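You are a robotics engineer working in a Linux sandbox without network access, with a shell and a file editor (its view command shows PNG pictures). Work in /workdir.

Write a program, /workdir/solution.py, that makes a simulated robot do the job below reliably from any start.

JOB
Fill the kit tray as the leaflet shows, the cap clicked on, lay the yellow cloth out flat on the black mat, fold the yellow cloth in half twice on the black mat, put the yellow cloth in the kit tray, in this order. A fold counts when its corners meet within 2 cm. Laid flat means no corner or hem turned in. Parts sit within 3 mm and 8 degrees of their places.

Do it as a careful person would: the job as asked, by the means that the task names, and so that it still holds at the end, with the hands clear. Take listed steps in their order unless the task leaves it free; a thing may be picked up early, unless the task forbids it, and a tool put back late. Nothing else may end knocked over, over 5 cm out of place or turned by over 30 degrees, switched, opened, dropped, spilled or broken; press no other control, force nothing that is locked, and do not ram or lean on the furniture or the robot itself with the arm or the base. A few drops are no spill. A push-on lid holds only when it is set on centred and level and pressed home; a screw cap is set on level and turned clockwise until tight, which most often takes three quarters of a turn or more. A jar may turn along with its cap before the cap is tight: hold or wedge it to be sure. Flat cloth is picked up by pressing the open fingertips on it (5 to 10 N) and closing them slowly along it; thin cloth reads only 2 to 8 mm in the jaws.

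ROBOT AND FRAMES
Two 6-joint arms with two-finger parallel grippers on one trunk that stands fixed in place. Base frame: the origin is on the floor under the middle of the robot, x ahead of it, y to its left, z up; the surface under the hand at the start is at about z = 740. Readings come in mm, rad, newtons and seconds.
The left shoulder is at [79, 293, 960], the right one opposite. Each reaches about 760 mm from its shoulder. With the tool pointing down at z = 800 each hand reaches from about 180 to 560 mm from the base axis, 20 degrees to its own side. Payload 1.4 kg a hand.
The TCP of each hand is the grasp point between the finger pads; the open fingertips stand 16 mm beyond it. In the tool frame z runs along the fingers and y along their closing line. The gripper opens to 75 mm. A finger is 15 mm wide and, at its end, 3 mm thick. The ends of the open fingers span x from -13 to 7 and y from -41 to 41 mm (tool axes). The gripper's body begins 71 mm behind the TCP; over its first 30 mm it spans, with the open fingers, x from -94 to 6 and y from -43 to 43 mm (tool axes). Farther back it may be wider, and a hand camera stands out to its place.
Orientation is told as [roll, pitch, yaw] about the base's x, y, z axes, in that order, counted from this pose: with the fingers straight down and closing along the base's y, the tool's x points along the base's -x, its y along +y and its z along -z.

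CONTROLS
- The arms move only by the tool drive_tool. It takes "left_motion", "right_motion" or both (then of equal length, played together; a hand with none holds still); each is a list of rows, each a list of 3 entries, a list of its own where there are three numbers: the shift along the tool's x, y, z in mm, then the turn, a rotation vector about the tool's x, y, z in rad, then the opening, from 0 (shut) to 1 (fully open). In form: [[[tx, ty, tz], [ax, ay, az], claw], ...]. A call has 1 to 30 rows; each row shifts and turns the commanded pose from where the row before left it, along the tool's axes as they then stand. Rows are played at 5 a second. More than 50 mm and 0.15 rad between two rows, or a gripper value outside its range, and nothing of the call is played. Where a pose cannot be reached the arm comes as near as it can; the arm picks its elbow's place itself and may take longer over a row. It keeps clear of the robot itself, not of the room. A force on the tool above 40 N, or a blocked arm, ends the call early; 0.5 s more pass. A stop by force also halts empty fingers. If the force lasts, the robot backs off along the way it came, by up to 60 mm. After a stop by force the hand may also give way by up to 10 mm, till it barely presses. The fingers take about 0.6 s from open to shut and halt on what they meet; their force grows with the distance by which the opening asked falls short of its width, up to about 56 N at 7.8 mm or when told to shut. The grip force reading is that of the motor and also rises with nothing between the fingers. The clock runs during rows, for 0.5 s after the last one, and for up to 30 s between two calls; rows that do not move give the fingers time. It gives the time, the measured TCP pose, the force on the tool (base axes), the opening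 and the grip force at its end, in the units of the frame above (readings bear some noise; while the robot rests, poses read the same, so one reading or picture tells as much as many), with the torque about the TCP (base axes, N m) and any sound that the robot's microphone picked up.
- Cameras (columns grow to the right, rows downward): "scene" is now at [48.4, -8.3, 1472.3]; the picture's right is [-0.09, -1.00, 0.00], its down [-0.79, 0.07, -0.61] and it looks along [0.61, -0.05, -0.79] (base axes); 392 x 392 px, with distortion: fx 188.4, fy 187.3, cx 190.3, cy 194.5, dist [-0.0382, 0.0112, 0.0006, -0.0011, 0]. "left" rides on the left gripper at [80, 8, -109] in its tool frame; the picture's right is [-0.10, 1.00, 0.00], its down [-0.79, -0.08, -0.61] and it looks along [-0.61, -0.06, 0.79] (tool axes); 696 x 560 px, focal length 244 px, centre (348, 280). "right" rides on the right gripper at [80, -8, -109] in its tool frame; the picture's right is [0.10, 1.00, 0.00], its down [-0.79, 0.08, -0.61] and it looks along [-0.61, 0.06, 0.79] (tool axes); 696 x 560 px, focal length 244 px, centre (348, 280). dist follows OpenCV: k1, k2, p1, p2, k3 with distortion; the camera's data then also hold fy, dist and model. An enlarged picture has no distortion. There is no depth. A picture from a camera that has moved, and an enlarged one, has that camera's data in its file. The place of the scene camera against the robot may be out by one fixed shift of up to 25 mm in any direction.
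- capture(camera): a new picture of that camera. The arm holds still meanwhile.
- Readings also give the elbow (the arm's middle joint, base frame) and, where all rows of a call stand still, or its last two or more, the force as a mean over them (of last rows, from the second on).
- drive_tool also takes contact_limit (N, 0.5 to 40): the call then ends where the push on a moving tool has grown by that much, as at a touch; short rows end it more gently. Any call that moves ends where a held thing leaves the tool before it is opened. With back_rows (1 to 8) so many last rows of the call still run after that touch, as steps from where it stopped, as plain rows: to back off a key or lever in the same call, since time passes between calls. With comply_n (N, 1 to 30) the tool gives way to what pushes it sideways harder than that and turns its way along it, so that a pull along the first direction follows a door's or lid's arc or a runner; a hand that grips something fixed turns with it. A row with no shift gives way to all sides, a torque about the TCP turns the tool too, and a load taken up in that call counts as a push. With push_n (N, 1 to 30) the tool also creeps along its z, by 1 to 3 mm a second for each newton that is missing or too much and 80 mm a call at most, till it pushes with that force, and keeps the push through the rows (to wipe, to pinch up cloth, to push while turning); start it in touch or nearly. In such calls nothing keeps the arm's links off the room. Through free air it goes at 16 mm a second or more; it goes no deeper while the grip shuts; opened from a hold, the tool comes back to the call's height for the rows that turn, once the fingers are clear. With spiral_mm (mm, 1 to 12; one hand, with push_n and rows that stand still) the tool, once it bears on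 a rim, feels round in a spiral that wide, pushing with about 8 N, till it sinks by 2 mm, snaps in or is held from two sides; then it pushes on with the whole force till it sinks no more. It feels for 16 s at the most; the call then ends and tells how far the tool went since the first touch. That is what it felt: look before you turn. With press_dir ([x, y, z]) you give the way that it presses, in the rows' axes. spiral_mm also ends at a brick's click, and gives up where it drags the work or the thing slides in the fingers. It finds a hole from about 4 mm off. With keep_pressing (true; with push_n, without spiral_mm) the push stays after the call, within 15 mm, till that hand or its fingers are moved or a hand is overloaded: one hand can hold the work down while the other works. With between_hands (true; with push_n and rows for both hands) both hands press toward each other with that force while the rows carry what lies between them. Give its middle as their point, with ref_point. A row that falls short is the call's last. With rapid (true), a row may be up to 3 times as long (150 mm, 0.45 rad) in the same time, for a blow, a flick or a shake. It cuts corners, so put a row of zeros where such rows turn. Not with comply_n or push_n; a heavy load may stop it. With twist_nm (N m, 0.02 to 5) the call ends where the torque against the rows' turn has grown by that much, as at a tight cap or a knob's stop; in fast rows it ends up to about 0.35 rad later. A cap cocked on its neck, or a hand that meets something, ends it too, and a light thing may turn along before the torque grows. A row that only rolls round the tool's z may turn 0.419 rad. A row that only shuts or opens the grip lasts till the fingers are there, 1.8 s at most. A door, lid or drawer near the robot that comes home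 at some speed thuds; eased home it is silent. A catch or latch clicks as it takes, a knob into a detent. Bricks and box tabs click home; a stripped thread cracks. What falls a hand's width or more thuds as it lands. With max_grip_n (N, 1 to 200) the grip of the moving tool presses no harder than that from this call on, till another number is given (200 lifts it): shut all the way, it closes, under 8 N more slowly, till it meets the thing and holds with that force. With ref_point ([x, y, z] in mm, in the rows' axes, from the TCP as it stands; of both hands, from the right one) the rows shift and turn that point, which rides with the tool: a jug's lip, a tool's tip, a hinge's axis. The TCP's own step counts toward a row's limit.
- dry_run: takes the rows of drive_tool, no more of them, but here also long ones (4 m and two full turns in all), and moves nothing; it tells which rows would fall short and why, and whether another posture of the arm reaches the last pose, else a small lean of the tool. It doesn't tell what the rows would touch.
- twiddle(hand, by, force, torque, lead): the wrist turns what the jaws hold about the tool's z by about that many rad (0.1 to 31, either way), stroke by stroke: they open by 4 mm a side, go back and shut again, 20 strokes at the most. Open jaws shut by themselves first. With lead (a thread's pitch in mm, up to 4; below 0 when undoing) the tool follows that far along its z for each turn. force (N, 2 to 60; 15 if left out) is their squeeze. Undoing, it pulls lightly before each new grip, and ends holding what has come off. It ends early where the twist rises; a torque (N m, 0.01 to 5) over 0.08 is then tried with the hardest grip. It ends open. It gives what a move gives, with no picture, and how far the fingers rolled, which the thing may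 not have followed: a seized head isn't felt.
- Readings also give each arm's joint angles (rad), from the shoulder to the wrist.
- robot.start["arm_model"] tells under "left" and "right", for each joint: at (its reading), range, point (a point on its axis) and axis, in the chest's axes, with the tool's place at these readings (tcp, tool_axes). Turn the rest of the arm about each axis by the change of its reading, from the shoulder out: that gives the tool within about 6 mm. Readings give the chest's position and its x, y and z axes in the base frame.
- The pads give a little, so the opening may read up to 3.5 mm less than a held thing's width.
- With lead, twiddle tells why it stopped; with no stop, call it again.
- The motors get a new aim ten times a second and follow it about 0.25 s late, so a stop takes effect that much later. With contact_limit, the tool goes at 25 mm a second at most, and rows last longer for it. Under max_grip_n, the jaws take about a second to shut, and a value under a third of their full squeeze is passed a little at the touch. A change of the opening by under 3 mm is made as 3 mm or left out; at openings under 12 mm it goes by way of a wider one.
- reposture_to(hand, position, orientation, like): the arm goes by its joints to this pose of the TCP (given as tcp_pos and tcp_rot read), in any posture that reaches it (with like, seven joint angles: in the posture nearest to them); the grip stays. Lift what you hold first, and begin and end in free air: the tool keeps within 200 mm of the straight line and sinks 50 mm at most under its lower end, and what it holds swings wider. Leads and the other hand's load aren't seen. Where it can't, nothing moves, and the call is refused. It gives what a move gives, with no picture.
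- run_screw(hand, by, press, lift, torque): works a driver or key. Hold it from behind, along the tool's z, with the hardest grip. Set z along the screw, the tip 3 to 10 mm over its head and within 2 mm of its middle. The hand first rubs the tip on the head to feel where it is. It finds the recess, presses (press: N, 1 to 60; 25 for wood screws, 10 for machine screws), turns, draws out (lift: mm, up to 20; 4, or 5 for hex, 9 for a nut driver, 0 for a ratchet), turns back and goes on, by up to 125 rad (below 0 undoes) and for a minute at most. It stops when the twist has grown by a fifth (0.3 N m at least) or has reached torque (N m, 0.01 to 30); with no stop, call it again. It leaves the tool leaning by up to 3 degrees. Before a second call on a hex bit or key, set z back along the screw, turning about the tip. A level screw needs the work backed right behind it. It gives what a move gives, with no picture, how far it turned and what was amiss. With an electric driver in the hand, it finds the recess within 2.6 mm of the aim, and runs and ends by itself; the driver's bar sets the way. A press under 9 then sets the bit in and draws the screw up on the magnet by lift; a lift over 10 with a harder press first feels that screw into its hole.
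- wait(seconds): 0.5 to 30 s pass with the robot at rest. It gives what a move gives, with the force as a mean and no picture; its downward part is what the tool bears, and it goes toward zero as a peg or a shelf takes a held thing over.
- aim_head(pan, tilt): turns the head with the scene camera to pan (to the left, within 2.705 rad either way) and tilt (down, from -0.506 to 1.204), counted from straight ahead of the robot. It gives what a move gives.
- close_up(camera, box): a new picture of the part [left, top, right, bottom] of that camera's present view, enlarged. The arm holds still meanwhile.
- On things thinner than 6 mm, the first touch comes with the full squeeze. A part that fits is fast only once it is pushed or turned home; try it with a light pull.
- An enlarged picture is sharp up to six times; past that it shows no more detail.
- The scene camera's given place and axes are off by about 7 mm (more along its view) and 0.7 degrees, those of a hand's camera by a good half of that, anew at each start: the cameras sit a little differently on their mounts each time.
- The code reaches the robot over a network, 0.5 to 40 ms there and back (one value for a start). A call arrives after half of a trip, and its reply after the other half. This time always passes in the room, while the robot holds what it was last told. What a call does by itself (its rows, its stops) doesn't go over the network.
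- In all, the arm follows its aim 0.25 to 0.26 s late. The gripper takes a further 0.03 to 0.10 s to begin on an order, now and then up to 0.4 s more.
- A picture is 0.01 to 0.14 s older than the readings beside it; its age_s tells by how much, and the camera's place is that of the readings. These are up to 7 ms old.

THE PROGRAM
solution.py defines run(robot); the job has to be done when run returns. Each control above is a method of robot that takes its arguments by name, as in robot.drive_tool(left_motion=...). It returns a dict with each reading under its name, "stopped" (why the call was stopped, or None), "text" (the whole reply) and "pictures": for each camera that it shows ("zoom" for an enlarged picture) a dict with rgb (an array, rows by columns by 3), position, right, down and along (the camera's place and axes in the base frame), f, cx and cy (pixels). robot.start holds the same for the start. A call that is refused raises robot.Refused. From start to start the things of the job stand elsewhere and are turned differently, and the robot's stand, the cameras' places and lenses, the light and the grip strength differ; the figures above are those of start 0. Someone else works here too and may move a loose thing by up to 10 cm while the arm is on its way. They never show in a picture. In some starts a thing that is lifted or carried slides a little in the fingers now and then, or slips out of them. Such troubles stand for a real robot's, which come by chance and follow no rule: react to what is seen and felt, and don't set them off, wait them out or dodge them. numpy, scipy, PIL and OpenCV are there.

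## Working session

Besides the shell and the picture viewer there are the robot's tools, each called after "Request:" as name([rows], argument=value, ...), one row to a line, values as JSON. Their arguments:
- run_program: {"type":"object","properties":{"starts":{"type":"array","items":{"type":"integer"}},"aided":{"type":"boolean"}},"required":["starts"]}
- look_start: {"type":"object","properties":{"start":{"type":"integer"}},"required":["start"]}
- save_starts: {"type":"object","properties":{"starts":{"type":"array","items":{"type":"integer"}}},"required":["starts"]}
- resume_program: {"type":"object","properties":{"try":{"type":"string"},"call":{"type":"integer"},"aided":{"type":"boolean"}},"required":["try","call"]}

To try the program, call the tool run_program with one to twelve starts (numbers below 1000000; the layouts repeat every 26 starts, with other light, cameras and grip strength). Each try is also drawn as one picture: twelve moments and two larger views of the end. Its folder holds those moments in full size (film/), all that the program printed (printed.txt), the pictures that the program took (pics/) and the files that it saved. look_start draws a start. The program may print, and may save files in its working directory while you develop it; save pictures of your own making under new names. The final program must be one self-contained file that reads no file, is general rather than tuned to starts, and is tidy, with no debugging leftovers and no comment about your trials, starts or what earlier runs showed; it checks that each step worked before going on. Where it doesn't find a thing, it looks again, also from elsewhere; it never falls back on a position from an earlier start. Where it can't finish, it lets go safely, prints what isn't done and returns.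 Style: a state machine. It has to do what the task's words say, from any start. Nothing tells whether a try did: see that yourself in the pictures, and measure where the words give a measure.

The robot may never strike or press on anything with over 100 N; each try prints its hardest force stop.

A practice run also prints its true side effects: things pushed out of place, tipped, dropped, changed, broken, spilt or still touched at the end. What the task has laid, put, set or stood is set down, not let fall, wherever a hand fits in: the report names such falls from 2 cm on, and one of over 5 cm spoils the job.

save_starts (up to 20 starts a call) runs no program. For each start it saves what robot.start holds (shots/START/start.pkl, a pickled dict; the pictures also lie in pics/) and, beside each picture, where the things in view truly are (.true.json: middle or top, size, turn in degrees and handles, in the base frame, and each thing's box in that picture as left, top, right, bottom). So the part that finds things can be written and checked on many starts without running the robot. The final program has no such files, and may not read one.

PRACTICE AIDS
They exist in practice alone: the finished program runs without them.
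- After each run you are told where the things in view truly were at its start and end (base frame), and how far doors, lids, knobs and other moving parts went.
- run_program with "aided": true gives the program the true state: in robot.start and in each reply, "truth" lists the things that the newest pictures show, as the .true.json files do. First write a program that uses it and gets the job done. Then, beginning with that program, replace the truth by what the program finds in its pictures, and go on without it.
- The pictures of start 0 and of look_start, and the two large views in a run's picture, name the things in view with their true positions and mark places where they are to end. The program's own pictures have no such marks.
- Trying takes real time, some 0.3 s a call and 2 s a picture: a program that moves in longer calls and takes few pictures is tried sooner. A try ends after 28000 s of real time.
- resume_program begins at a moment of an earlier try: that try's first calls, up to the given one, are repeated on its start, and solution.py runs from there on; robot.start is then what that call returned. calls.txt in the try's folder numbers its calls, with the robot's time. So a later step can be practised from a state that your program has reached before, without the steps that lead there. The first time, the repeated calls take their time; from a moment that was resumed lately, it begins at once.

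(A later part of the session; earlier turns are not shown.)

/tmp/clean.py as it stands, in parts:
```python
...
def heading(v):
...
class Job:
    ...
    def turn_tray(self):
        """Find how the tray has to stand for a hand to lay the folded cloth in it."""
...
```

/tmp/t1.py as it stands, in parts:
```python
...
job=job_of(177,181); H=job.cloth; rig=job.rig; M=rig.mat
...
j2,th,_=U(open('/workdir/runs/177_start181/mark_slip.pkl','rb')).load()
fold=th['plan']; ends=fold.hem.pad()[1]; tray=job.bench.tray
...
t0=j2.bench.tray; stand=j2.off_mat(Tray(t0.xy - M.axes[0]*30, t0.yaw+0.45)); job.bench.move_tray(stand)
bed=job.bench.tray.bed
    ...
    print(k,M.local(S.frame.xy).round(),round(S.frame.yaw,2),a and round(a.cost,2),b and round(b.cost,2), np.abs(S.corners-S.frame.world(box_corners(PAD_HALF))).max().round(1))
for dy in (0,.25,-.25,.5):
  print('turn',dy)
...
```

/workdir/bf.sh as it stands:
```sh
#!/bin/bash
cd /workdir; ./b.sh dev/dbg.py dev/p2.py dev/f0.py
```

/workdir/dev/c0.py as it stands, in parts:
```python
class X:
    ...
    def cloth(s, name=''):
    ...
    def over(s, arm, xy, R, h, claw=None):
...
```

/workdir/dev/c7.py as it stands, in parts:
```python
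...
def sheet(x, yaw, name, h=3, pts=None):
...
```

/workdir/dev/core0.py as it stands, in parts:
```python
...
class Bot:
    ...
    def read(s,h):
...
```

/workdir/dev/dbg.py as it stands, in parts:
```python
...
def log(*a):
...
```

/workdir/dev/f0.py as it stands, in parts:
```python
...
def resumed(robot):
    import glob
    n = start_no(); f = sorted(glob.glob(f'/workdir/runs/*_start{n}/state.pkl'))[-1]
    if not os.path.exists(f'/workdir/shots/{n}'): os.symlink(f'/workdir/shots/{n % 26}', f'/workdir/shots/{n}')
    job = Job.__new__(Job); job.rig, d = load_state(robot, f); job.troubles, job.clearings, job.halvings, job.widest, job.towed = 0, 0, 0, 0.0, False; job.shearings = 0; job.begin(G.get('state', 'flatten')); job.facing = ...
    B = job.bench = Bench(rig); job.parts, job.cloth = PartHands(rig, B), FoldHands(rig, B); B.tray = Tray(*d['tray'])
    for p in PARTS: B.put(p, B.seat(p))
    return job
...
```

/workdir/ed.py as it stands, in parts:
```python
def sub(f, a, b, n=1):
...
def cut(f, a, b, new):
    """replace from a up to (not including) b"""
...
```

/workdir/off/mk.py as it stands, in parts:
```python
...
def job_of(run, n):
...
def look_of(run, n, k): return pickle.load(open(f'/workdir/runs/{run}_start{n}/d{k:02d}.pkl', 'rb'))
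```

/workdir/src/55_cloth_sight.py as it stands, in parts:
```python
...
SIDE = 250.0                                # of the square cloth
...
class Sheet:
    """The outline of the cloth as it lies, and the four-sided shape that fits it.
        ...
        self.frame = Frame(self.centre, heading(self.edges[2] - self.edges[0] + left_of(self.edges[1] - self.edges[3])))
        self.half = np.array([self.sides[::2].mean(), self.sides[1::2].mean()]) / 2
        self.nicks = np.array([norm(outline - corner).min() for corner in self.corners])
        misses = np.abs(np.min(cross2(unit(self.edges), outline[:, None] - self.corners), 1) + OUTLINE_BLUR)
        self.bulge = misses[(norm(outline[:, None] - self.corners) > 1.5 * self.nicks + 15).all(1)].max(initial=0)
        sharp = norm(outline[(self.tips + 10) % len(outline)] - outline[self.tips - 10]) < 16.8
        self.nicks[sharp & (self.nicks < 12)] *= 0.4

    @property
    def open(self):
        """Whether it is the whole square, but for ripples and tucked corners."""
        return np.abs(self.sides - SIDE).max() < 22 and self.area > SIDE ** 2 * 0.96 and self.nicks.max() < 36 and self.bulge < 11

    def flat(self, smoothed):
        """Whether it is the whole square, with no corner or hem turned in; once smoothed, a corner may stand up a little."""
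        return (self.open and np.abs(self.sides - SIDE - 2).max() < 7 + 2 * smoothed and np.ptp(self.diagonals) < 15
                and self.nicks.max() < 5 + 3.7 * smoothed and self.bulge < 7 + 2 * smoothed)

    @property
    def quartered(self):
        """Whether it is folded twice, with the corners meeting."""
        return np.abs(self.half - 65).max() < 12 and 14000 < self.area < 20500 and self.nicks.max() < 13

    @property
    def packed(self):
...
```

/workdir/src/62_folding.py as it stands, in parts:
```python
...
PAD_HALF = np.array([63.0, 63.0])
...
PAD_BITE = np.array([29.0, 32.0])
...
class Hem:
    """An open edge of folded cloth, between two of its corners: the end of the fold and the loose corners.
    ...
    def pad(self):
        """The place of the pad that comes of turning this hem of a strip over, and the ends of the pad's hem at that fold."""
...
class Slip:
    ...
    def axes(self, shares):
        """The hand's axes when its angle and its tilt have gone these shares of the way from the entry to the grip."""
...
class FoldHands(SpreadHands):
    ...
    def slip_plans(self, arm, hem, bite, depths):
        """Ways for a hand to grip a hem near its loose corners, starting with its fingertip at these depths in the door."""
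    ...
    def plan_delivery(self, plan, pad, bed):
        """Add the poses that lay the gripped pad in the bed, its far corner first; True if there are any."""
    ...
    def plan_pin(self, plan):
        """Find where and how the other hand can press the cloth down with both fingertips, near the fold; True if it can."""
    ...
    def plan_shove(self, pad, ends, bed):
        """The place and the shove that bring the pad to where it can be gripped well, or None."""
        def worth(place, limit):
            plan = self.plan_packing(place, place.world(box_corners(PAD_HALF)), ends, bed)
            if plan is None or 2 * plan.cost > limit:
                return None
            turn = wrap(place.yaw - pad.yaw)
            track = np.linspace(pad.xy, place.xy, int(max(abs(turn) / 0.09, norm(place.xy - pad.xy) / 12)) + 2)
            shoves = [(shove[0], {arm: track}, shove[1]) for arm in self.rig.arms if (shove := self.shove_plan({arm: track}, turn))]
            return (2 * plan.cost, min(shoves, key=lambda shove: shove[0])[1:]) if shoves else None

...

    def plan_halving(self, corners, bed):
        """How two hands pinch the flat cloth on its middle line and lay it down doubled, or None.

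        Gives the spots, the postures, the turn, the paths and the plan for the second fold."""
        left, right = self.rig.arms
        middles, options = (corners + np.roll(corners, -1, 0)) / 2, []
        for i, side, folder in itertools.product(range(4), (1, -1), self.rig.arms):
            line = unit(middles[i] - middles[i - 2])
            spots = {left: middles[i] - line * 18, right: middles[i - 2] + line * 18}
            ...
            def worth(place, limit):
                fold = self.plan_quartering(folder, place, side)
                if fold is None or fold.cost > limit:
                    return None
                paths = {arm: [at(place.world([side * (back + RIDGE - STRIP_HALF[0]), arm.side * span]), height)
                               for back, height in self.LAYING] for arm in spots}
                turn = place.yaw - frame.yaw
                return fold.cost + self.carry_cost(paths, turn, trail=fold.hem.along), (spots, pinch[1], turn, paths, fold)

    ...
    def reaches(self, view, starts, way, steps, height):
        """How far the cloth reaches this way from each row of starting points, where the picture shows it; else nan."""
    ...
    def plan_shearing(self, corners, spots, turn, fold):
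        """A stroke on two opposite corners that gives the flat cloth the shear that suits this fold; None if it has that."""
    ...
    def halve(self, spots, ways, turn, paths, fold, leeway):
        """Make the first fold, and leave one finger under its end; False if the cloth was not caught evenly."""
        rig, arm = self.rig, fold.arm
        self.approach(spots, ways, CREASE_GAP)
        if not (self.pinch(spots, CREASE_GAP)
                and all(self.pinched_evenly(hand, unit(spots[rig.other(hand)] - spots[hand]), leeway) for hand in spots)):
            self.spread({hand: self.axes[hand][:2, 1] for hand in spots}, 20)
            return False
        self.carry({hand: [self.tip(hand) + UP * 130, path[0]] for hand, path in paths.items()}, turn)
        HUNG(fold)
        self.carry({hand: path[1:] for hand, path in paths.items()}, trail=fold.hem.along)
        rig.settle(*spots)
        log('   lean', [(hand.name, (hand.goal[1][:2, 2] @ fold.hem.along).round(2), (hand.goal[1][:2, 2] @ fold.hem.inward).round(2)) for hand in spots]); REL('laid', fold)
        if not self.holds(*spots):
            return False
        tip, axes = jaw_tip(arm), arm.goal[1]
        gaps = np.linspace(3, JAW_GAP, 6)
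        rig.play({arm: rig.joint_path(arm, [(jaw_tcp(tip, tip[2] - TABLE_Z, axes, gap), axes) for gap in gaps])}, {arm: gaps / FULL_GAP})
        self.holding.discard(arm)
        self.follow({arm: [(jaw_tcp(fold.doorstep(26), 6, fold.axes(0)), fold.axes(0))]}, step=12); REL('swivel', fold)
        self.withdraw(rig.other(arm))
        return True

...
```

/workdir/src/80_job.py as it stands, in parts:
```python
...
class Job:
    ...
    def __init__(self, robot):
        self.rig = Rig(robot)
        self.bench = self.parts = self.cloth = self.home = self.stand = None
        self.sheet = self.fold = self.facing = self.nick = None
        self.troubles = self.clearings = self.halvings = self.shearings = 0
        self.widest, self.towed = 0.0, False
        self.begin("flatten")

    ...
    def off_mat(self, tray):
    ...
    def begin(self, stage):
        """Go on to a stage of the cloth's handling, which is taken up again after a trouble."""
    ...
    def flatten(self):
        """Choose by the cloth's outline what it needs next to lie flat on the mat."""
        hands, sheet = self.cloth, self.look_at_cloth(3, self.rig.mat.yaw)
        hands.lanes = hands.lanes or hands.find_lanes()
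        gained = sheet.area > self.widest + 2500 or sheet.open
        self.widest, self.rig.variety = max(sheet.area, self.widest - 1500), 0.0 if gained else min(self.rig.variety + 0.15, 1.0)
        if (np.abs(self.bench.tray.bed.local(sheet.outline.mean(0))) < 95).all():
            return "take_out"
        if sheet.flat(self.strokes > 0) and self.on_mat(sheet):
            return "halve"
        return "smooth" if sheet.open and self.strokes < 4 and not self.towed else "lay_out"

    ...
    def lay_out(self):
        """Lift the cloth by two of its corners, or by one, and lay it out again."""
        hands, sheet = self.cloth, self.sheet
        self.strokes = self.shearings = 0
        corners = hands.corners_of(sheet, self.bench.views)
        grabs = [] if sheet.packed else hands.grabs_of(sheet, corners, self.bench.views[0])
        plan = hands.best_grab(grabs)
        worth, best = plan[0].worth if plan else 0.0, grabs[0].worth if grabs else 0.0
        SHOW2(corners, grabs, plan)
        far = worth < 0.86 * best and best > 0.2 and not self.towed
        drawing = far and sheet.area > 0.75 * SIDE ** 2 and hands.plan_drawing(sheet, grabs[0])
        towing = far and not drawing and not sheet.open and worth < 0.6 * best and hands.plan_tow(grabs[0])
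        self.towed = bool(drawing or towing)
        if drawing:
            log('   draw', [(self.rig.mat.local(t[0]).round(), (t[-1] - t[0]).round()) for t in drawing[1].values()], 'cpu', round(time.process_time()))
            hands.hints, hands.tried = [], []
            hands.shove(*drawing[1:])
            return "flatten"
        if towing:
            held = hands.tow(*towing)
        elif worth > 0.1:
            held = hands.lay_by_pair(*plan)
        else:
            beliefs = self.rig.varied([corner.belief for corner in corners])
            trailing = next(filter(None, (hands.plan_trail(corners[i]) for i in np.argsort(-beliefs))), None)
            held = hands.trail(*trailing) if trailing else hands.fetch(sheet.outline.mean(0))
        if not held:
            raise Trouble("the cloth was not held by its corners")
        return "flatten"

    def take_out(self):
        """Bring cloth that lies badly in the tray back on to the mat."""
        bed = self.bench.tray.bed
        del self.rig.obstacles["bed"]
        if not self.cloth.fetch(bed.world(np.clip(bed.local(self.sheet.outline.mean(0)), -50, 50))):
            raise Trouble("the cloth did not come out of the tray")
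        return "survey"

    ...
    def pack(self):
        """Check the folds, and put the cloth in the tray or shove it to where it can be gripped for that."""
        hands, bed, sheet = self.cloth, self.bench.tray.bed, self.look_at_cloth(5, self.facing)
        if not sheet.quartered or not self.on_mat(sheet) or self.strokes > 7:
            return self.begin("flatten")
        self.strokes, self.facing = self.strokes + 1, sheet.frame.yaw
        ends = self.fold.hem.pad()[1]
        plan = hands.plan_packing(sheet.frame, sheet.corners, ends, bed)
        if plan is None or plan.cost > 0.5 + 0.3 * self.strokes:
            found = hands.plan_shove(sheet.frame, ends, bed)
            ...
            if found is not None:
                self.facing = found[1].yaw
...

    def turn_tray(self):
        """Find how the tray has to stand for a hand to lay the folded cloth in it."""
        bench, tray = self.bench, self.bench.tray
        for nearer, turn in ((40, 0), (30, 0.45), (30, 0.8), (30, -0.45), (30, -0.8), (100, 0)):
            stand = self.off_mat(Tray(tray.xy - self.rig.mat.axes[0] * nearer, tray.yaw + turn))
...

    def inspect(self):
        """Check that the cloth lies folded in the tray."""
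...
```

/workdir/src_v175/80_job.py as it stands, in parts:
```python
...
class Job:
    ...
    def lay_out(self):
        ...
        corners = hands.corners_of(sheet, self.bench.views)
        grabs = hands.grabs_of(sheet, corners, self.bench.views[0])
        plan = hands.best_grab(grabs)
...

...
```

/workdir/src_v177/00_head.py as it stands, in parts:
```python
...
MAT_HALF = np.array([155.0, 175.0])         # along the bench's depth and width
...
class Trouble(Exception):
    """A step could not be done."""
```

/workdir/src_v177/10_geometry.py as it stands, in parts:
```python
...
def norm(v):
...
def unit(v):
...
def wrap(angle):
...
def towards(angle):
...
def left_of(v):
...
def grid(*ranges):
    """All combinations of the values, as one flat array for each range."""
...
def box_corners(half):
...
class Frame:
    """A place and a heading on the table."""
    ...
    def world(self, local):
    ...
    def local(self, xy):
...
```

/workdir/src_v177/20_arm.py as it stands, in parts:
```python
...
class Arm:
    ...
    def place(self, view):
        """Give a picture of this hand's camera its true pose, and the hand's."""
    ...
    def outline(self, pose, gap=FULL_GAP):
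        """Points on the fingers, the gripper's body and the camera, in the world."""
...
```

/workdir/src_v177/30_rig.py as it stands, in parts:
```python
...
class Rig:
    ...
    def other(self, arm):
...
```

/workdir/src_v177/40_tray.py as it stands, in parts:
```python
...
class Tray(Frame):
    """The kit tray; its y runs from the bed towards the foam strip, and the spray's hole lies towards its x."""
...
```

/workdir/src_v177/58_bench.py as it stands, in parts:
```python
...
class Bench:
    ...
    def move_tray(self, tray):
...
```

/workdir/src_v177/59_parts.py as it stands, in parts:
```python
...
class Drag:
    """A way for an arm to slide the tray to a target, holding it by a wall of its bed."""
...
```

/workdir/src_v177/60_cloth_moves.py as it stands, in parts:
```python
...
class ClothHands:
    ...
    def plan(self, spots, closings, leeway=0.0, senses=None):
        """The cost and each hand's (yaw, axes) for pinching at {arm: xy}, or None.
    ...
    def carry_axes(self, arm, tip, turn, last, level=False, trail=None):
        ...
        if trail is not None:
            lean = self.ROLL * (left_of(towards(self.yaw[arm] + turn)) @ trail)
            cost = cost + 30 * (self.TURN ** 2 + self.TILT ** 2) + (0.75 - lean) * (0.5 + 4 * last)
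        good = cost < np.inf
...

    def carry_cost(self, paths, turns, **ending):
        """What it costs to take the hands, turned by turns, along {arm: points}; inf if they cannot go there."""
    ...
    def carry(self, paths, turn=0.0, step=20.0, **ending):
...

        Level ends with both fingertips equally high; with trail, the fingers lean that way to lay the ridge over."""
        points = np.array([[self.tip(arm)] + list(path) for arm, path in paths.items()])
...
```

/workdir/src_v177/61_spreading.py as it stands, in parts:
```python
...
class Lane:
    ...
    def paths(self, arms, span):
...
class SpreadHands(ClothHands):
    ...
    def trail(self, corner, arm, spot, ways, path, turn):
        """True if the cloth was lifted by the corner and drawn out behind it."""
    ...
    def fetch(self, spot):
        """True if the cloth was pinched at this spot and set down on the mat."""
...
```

```bash
cd /workdir; cat >> /tmp/t1.py <<'EOF'
import time
print('fold arm',fold.arm.name,ends,'tray',t0.xy.round(),round(t0.yaw,2),'bed',t0.bed.xy.round(),'mat',M.xy.round())
for nearer,turn in ((0,0),(40, 0), (30, 0.45), (30, 0.8), (30, -0.45), (30, -0.8), (100, 0),(60,0.45),(60,-0.45)):
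    stand=j2.off_mat(Tray(t0.xy - M.axes[0]*nearer, t0.yaw+turn)); job.bench.move_tray(stand); bed=stand.bed
    n=np.zeros((2,4),int); t=time.process_time()
    for x,y,yaw in zip(*grid([-60,0,60],[-84,-42,0,42,84],np.arange(25)*0.25)):
        F=Frame(M.world([x,y]),yaw); 
        if not (np.abs(M.local(F.world(box_corners(PAD_HALF)))) < MAT_HALF - 16).all(): continue
        for a,arm in enumerate(rig.arms):
            n[a,0]+=1
            p=next(H.slip_plans(arm,Hem(F.world(box_corners(PAD_HALF)),*ends),PAD_BITE,(-20,14)),None)
            if not p: continue
            n[a,1]+=1
            if not H.plan_delivery(p,F,bed): continue
            n[a,2]+=1
            n[a,3]+=bool(H.plan_pin(p))
    print(nearer,turn,bed.xy.round(),n.tolist(),'drag',Drag(rig,job.bench,t0).cost if 0 else '',round(time.process_time()-t))
EOF
sed -i 's/^for dy in (0,.25,-.25,.5):/for dy in ():/' /tmp/t1.py; time python3 /tmp/t1.py | tail -10
```

```text
fold arm right (3, 0) tray [622.  34.] -3.87 bed [643.  57.] mat [ 316. -112.]
0 0 [643.  57.] [[177, 3, 0, 0], [177, 35, 0, 0]] drag  1
40 0 [614.  85.] [[177, 3, 0, 0], [177, 35, 0, 0]] drag  1
30 0.45 [635. 112.] [[177, 3, 1, 1], [177, 35, 0, 0]] drag  1
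30 0.8 [623. 112.] [[177, 3, 3, 3], [177, 35, 0, 0]] drag  1
30 -0.45 [629.  67.] [[177, 3, 0, 0], [177, 35, 0, 0]] drag  1
30 -0.8 [658.  84.] [[177, 3, 0, 0], [177, 35, 0, 0]] drag  1
100 0 [571. 127.] [[177, 2, 0, 0], [177, 35, 0, 0]] drag  1
60 0.45 [613. 133.] [[177, 3, 1, 1], [177, 35, 0, 0]] drag  1
60 -0.45 [607.  88.] [[177, 2, 0, 0], [177, 35, 0, 0]] drag  1
real	0m8.936s
user	0m8.947s
sys	0m0.162s
```

```bash
cd /workdir; cat > /tmp/t2.py <<'EOF'
exec(open('/tmp/t1.py').read().split('for k in (8')[0])
import time
print('home',j2.home.xy.round(),round(j2.home.yaw,2), 'now', M.local(t0.xy).round(), M.local(j2.home.xy).round())
places=[]
job.bench.move_tray(t0)
for x,y,yaw in zip(*grid([-60,0,60],[-84,-42,0,42,84],np.arange(25)*0.25)):
    F=Frame(M.world([x,y]),yaw)
    if (np.abs(M.local(F.world(box_corners(PAD_HALF)))) < MAT_HALF - 16).all():
        for a,arm in enumerate(rig.arms):
            p=next(H.slip_plans(arm,Hem(F.world(box_corners(PAD_HALF)),*ends),PAD_BITE,(-20,14)),None)
            if p: places.append((a,F,p))
for nearer,side in ((0,0),(40,0),(80,0),(120,0),(40,-70),(80,-70),(120,-70)):
    out=[]
    for turn in (-1.6,-1.2,-0.8,-0.4,0,0.4,0.8,1.2,1.6):
        stand=Tray(t0.xy - M.axes[0]*nearer+M.axes[1]*side, t0.yaw+turn)
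        job.bench.move_tray(t0); dc=Drag(rig,job.bench,stand).cost
        job.bench.move_tray(stand); n=[0,0]
        for a,F,p in places: n[a]+=H.plan_delivery(copy.copy(p),F,stand.bed)
        out.append('%d/%2d %s'%(*n,'ok' if dc<np.inf else '--'))
    print(nearer,side,' | '.join(out))
EOF
time python3 /tmp/t2.py; grep -n "class Drag" -A62 src/*.py | cut -d- -f3- | head -90
```

```text
home [566. -32.] -3.89 now [119. 318.] [124. 232.]
src/59_parts.py:299:class Drag:
    """A way for an arm to slide the tray to a target, holding it by a wall of its bed."""

    WALLS = ([([x, y], np.pi / 2) for x in (-92.5, 92.5) for y in (-95, -65, -35, -5)]
             + [([x, -122.5], 0.0) for x in (-60, -20, 20, 60)])
    OPENING = 30.0

    def __init__(self, rig, bench, target):
        self.rig, self.target, self.cost, tray = rig, target, np.inf, bench.tray
        self.trays = [Tray(tray.xy + (target.xy - tray.xy) * share, tray.yaw + wrap(target.yaw - tray.yaw) * share)
                      for share in np.linspace(0, 1, 6)]
        index, turns, tilts = grid(range(len(self.WALLS)), [0, np.pi], np.arange(-8, 9) * 0.1)
        spots, along = (np.array(values)[index] for values in zip(*self.WALLS))
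        axes = np.array([hand_axes(tray.yaw + along + turns, tilts) for tray in self.trays])
        positions = tcp_for(np.array([at(tray.world(spots), 13) for tray in self.trays]), axes)
        loose = [part.name for part in PARTS if not part.name in rig.obstacles or (np.abs(tray.local(rig.obstacles[part.name][0].xy)) > Tray.HALF).any()]
        clear = np.minimum(rig.clearance(positions[0], axes[0], ["bed", "near rim", "far rim", "end rim"] + loose, skim=10, gap=self.OPENING),
                           rig.clearance(positions[-1], axes[-1], [*tray.obstacles(), *(part.name for part in PARTS)], skim=10, gap=self.OPENING))
        for arm in rig.arms:
            room = np.minimum(*(arm.rough_joints(positions - axes[..., 2] * back, axes)[1].min(0) for back in (-8, 60)))
            cost = np.where((room > 0.1) & (clear > 8), 0.5 * tilts ** 2 + 0.08 / np.maximum(room, 0.01) + 3 / np.maximum(clear, 1), np.inf)
            cost += np.maximum(45 - norm(tray.world(spots)[:, None] - bench.cloth).min(1), 0) / 30
            if cost.min() < self.cost:
                self.cost, self.arm = cost.min(), arm
                self.poses = list(zip(positions[:, cost.argmin()], axes[:, cost.argmin()]))

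    def sweeps(self, part, xy):
        """Whether the tray or the hand would come near the part if it stood at these places."""
        balls = Arm.hand_balls(self.OPENING)
        centres = np.vstack([position + balls[:, :3] @ axes.T for position, axes in self.poses])
        beyond = np.stack(np.broadcast_arrays(norm(xy[..., None, :] - centres[:, :2]) - part.radius, centres[:, 2] - TABLE_Z - part.height), -1)
        by_hand = (norm(np.maximum(beyond, 0)) - np.tile(balls[:, 3], len(self.poses))).min(-1)
        by_tray = np.min([norm(np.maximum(np.abs(tray.local(xy)) - Tray.HALF, 0)) for tray in self.trays], 0) - part.radius
        return np.minimum(by_hand, by_tray) < 22

    def run(self):
        """True if the hand got hold of the wall and slid it all the way."""
        rig, arm = self.rig, self.arm
        position, axes = self.poses[0]
        rig.park(rig.other(arm))
        rig.swing({arm: rig.joint_path(arm, [(position - axes[:, 2] * 60, axes)])[0]}, claws={arm: self.OPENING / FULL_GAP})
        view = rig.hand_zoom(arm, self.trays[0].foam_corners())
        seen, _, share = self.trays[0].fitted(view, 12, 3)
        offset = seen.world(self.trays[0].local(position)) - position[:2]
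        log('   tray seen', offset.round(1), round(share, 2)); SNAP(view)
        if norm(offset) > 15 and share > 0.35:
            return False
        rig.line(arm, (position, axes), step=8)
        rig.settle(arm, within=3)
        rig.grip({arm: 0}, 7, max_grip_n=45)
        log('   wall', arm.gap, (arm.pose[0] - position).round(1))
        done = 2 < arm.gap < 9 and rig.line(arm, *self.poses[1:], step=8)
        arm.relax()
        rig.grip({arm: self.OPENING / FULL_GAP}, max_grip_n=200)
        rig.shift(arm, -arm.goal[1][:, 2] * 60, step=12)
        return doneTraceback (most recent call last):
  File "/tmp/t2.py", line 16, in <module>
    job.bench.move_tray(t0); dc=Drag(rig,job.bench,stand).cost
                                ~~~~^^^^^^^^^^^^^^^^^^^^^
  File "/workdir/src/59_parts.py", line 320, in __init__
    cost += np.maximum(45 - norm(tray.world(spots)[:, None] - bench.cloth).min(1), 0) / 30
                                 ~~~~~~~~~~~~~~~~~~~~~~~~~~~^~~~~~~~~~~~~
TypeError: unsupported operand type(s) for -: 'float' and 'NoneType'

real	0m1.001s
user	0m1.124s
sys	0m0.080s
```

```bash
cd /workdir; sed -i 's/^places=\[\]/places=[]; job.bench.cloth=look_of(177,181,6)["outline"]/' /tmp/t2.py; time python3 /tmp/t2.py
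```

```text
home [566. -32.] -3.89 now [119. 318.] [124. 232.]
0 0 3/35 -- | 0/35 -- | 0/ 0 -- | 0/ 0 -- | 0/ 0 ok | 2/ 0 ok | 3/ 0 ok | 3/ 0 ok | 3/35 ok
40 0 3/35 -- | 1/35 -- | 0/35 -- | 0/ 0 -- | 0/ 0 ok | 1/ 0 ok | 3/ 0 ok | 3/ 0 ok | 3/35 ok
80 0 3/35 -- | 3/35 -- | 0/35 -- | 0/ 0 -- | 0/ 0 ok | 1/ 0 ok | 3/ 0 ok | 3/ 0 ok | 3/35 ok
120 0 3/35 -- | 3/35 -- | 3/35 -- | 0/35 ok | 1/ 0 ok | 0/ 0 ok | 3/ 0 ok | 3/ 0 ok | 3/35 ok
40 -70 3/35 -- | 2/35 -- | 0/35 -- | 0/35 ok | 0/ 0 ok | 3/ 0 ok | 3/ 0 ok | 3/ 0 ok | 3/35 ok
80 -70 3/35 -- | 3/35 -- | 0/35 -- | 0/35 ok | 0/35 ok | 3/ 0 ok | 3/ 0 ok | 3/ 0 ok | 3/35 ok
120 -70 3/35 -- | 3/35 -- | 3/35 -- | 0/35 ok | 1/35 ok | 3/ 0 ok | 3/ 0 ok | 3/ 0 ok | 3/35 ok
real	0m24.277s
user	0m24.261s
sys	0m0.216s
```

```bash
cd /workdir; cat > /tmp/e2.py <<'EOF'
from ed import *
f='src/60_cloth_moves.py'
sub(f,'''            lean = self.ROLL * (left_of(towards(self.yaw[arm] + turn)) @ trail)
            cost = cost + 30 * (self.TURN ** 2 + self.TILT ** 2) + (0.75 - lean) * (0.5 + 4 * last)''','''            lean = self.ROLL * (left_of(towards(self.yaw[arm] + turn)) @ unit(trail[arm]))
            cost = cost + 30 * (self.TURN ** 2 + self.TILT ** 2) + (np.abs(norm(trail[arm]) - lean) - 0.1) * (0.5 + 4 * last)''')
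sub(f,'with trail, the fingers lean that way to lay the ridge over.','with trail, the fingers lean by {arm: vector} to lay the ridge over.')
f='src/62_folding.py'
sub(f,'self.carry_cost(paths, turn, trail=fold.hem.along)','self.carry_cost(paths, turn, trail=self.leans(fold))')
sub(f,'for hand, path in paths.items()}, trail=fold.hem.along)','for hand, path in paths.items()}, trail=self.leans(fold))')
sub(f,'''    def plan_halving(self''','''    def leans(self, fold):
        """How the hands lean as they lay the first fold; the less they do, the farther the upper layer reaches."""
        return {fold.arm: fold.hem.along * 0.48, self.rig.other(fold.arm): fold.hem.along * 0.96}

    def plan_halving(self''')
sub(f,'''            if plan is None or 2 * plan.cost > limit:
                return None
            turn = wrap(place.yaw - pad.yaw)
''','''            turn = wrap(place.yaw - pad.yaw)
            if plan is None or 2 * plan.cost > limit or norm(place.xy - pad.xy) + 100 * abs(turn) < 10:
                return None
''')
f='src/80_job.py'
cut(f,'''        bench, tray = self.bench, self.bench.tray
        for nearer, turn in''','''    def inspect''','''        bench, tray, options = self.bench, self.bench.tray, []
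        for nearer, turn in zip(*grid([40, 120], np.arange(-3, 5) * 0.45)):
            stand = self.off_mat(Tray(tray.xy - self.rig.mat.axes[0] * nearer, tray.yaw + turn))
            if Drag(self.rig, bench, stand).cost < np.inf:
                bench.move_tray(stand)
                found = self.cloth.plan_shove(self.sheet.frame, self.fold.hem.pad()[1], stand.bed)
                bench.move_tray(tray)
                options += [(found[0] + 0.3 * abs(turn) + nearer / 400, stand)] if found else []
        if not options:
            self.begin("flatten")
            raise Trouble("no hand can lay the folded cloth in the tray")
        self.stand = min(options, key=lambda option: option[0])[1]; log('   stand', [(round(c, 2), s.xy.round(), round(s.yaw - tray.yaw, 2)) for c, s in options])
        return "place_tray"

''')
sub(f,'''        if plan is None or plan.cost > 0.5 + 0.3 * self.strokes:''','''        if (self.strokes % 4 if plan is None else plan.cost > 0.5 + 0.3 * self.strokes):''')
sub(f,'or self.strokes > 7:','or self.strokes > 10:')
sub(f,'''        self.strokes = self.shearings = 0
''','''        self.strokes = self.shearings = 0
        if sheet.packed and self.facing is not None or self.rig.variety > 0.4 and sheet.area < 0.56 * SIDE ** 2:
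            return "crumple"
''')
sub(f,'grabs = [] if sheet.packed else hands.grabs_of','grabs = hands.grabs_of')
sub(f,'''    def take_out(self):''','''    def crumple(self):
        """Lift doubled cloth by its middle and set it down again, which parts its corners."""
        self.widest, self.facing = 0.0, None
        self.cloth.hints, self.cloth.tried = [], []
        if not self.cloth.fetch(self.sheet.outline.mean(0)):
            raise Trouble("the cloth was not held by its middle")
        return "flatten"

    def take_out(self):''')
EOF
python3 /tmp/e2.py; grep -n "STEPS\|facing" src/80_job.py; ./bf.sh; cat off/cj.py
```

```text
8:    STEPS = 160             # how many steps the job may take
14:        self.sheet = self.fold = self.facing = self.nick = None
21:        for _ in range(self.STEPS):
234:        if sheet.packed and self.facing is not None or self.rig.variety > 0.4 and sheet.area < 0.56 * SIDE ** 2:
264:        self.widest, self.facing = 0.0, None
300:        self.facing = heading(hem.along)
305:        hands, bed, sheet = self.cloth, self.bench.tray.bed, self.look_at_cloth(5, self.facing)
308:        self.strokes, self.facing = self.strokes + 1, sheet.frame.yaw
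315:                self.facing = found[1].yaw
exec(open('/workdir/off/plan1.py').read().split("if __name__")[0])
def cloth_job(n):
    job = off_job(n); B = job.bench
    for p in PARTS: B.put(p, B.seat(p))
    job.cloth = FoldHands(job.rig, B); return job
```

```bash
cd /workdir; cat > /tmp/e3.py <<'EOF'
from ed import *
f='src/80_job.py'
sub(f,'self.rig.variety > 0.4 and sheet.area','self.stalls > 2 and sheet.area')
sub(f,'self.halvings = self.shearings = 0','self.halvings = self.shearings = self.stalls = 0')
sub(f,'''        self.widest, self.rig.variety = max(sheet.area, self.widest - 1500), 0.0 if gained else min(self.rig.variety + 0.15, 1.0)
''','''        self.widest, self.stalls = max(sheet.area, self.widest - 1500), 0 if gained else self.stalls + 1
        self.rig.variety = 0.0 if gained else min(self.rig.variety + 0.15, 1.0)
''')
sub(f,'self.cloth.fetch(self.sheet.outline.mean(0)):\n            raise Trouble("the cloth was not held by its middle")','self.cloth.fetch(self.sheet.middle):\n            raise Trouble("the cloth was not held by its middle")')
sub(f,'hands.fetch(sheet.outline.mean(0))','hands.fetch(sheet.middle)')
sub(f,'bed.local(self.sheet.outline.mean(0)), -50, 50)','bed.local(self.sheet.middle), -50, 50)')
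sub(f,'STEPS = 160 ','STEPS = 110 ')
f='src/55_cloth_sight.py'
sub(f,'''    @property
    def open(self):''','''    @property
    def middle(self):
        """The point that lies deepest inside the outline."""
        outline = self.outline.astype(np.float32)
        points = (outline[::25, None] + outline[::25]).reshape(-1, 2) / 2
        return max(points.astype(float), key=lambda xy: cv2.pointPolygonTest(outline, tuple(xy), True))

    @property
    def open(self):''')
EOF
python3 /tmp/e3.py; sed -i 's/job.shearings = 0/job.shearings = job.stalls = 0/' off/mk.py dev/f0.py; echo "max=22, tmax=2200, pmax=1000" > dev/params.txt; ./bf.sh; cat > /tmp/t3.py <<'EOF'
exec(open('/workdir/off/mk.py').read())
import time,glob,re
for n in (169,172,175,178,181,182,186,189,199):
    job=job_of(177,n); H=job.cloth
    L=open(f'/workdir/runs/177_start{n}/log.txt').read().split('\n'); k=None
    for l in L:
        if l.startswith('#'): k=int(l.split()[0][1:])
        if l.strip().startswith('halve'): old=l; break
    D=look_of(177,n,k); S=Sheet(D['outline'],job.rig.mat.yaw); t=time.process_time()
    plan=H.plan_halving(S.corners,job.bench.tray.bed); spots,_,turn,paths,fold=plan
    print(n,old.strip(),'->',job.rig.mat.local(fold.hem.loose).round(),fold.hem.along.round(2),fold.arm.name,round(turn,2),'cpu',round(time.process_time()-t),S.flat(False),S.flat(True),(S.middle-S.centre).round())
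    st=H.plan_shearing(S.corners,spots,turn,fold)
    if st:
        C=S.corners.copy()
        for a,tr in st[1].items():
            i=norm(C-tr[0]).argmin(); C[i]+=tr[-1]-tr[0]
        print('     ',[(a.name,(tr[-1]-tr[0]).round(1),norm(S.corners-tr[0]).min().round()) for a,tr in st[1].items()], end=''); H.plan_shearing(C,spots,turn,fold)
EOF
time python3 /tmp/t3.py
```

```text
169 halve [134. 102.] [0.81 0.58] right turn -0.2 -> [134. 102.] [0.81 0.58] right -0.2 cpu 14 True True [-1.  0.]
   shear -5.5
      [('right', array([ 0.1, -4.3]), np.float64(25.0)), ('left', array([-0.1,  4.3]), np.float64(25.0))]   shear -2.5
172 halve [135. 100.] [0.82 0.57] right turn -0.2 -> [135.  79.] [0.82 0.57] right -0.2 cpu 9 True True [-1.  1.]
   shear -3.1
      [('right', array([ 0. , -3.5]), np.float64(25.0)), ('left', array([-0.1,  3.5]), np.float64(25.0))]   shear -0.7
175 halve [134. 102.] [0.83 0.55] right turn -0.2 -> [134. 102.] [0.83 0.55] right -0.2 cpu 9 True True [-1.  1.]
   shear -4.7
      [('right', array([-0., -4.]), np.float64(25.0)), ('left', array([0., 4.]), np.float64(25.0))]   shear -1.8
178 halve [  97. -128.] [ 1.   -0.05] right turn 0.0 -> [  97. -128.] [ 1.   -0.05] right 0.0 cpu 9 True True [-1. -0.]
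   shear 2.3
181 halve [136.  96.] [0.84 0.54] right turn -0.2 -> [136.  96.] [0.84 0.54] right -0.2 cpu 9 True True [0. 0.]
   shear 3.8
182 halve [ 122. -126.] [ 1.   -0.01] right turn 0.0 -> [ 122. -126.] [ 1.   -0.01] right 0.0 cpu 10 True True [-1.  0.]
   shear -2.0
      [('right', array([-2.2, -2.2]), np.float64(25.0)), ('left', array([2.2, 2.2]), np.float64(25.0))]   shear 0.2
186 halve [ 61. 126.] [1.   0.01] left turn 0.0 -> [ 61. 126.] [1.   0.01] left 0.0 cpu 14 True True [-5.  0.]
   shear 1.0
189 halve [ 105. -124.] [1.   0.02] right turn 0.0 -> [  85. -124.] [1.   0.02] right 0.0 cpu 8 True True [-1.  1.]
   shear -2.4
      [('right', array([-2.2, -2.3]), np.float64(25.0)), ('left', array([2.3, 2.3]), np.float64(25.0))]   shear -0.1
199 halve [ 78. 156.] [0.98 0.19] left turn 0.2 -> [ 78. 156.] [0.98 0.19] left 0.2 cpu 6 True True [-0. -1.]
   shear -1.8
      [('left', array([-2.1,  2.1]), np.float64(25.0)), ('right', array([ 2.1, -2.1]), np.float64(25.0))]   shear 0.4
real	1m28.956s
user	1m26.657s
sys	0m2.447s
```

```bash
cd /workdir; cat > /tmp/t4.py <<'EOF'
exec(open('/tmp/t1.py').read().split('for k in (8')[0])
import time
job.bench.move_tray(t0); job.bench.cloth=look_of(177,181,6)["outline"]; job.fold=fold; job.sheet=Sheet(job.bench.cloth,heading(fold.hem.along))
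t=time.process_time(); print(job.turn_tray(), job.stand.xy, job.stand.yaw-t0.yaw, time.process_time()-t)
job.bench.move_tray(job.stand); print('back',Drag(rig,job.bench,j2.home).cost)
EOF
python3 /tmp/t4.py; python3 strip.py /tmp/clean.py; python3 off/names.py /tmp/clean.py; ./bf.sh
```

```text
   stand [(np.float64(2.54), array([619.,  89.]), 0.45), (np.float64(2.02), array([593.,  62.]), 0.9), (np.float64(2.06), array([593.,  62.]), 1.35), (np.float64(1.33), array([593.,  62.]), 1.8), (np.float64(1.59), array([536., 117.]), -0.45), (np.float64(2.22), array([536., 117.]), 0.9), (np.float64(2.34), array([536., 117.]), 1.35), (np.float64(1.59), array([536., 117.]), 1.8)]
place_tray [593.26  61.88] 1.8000000000000003 79.269200204
back 0.6539706671879904
undefined []
unused []
unused names []
unused attrs []
```

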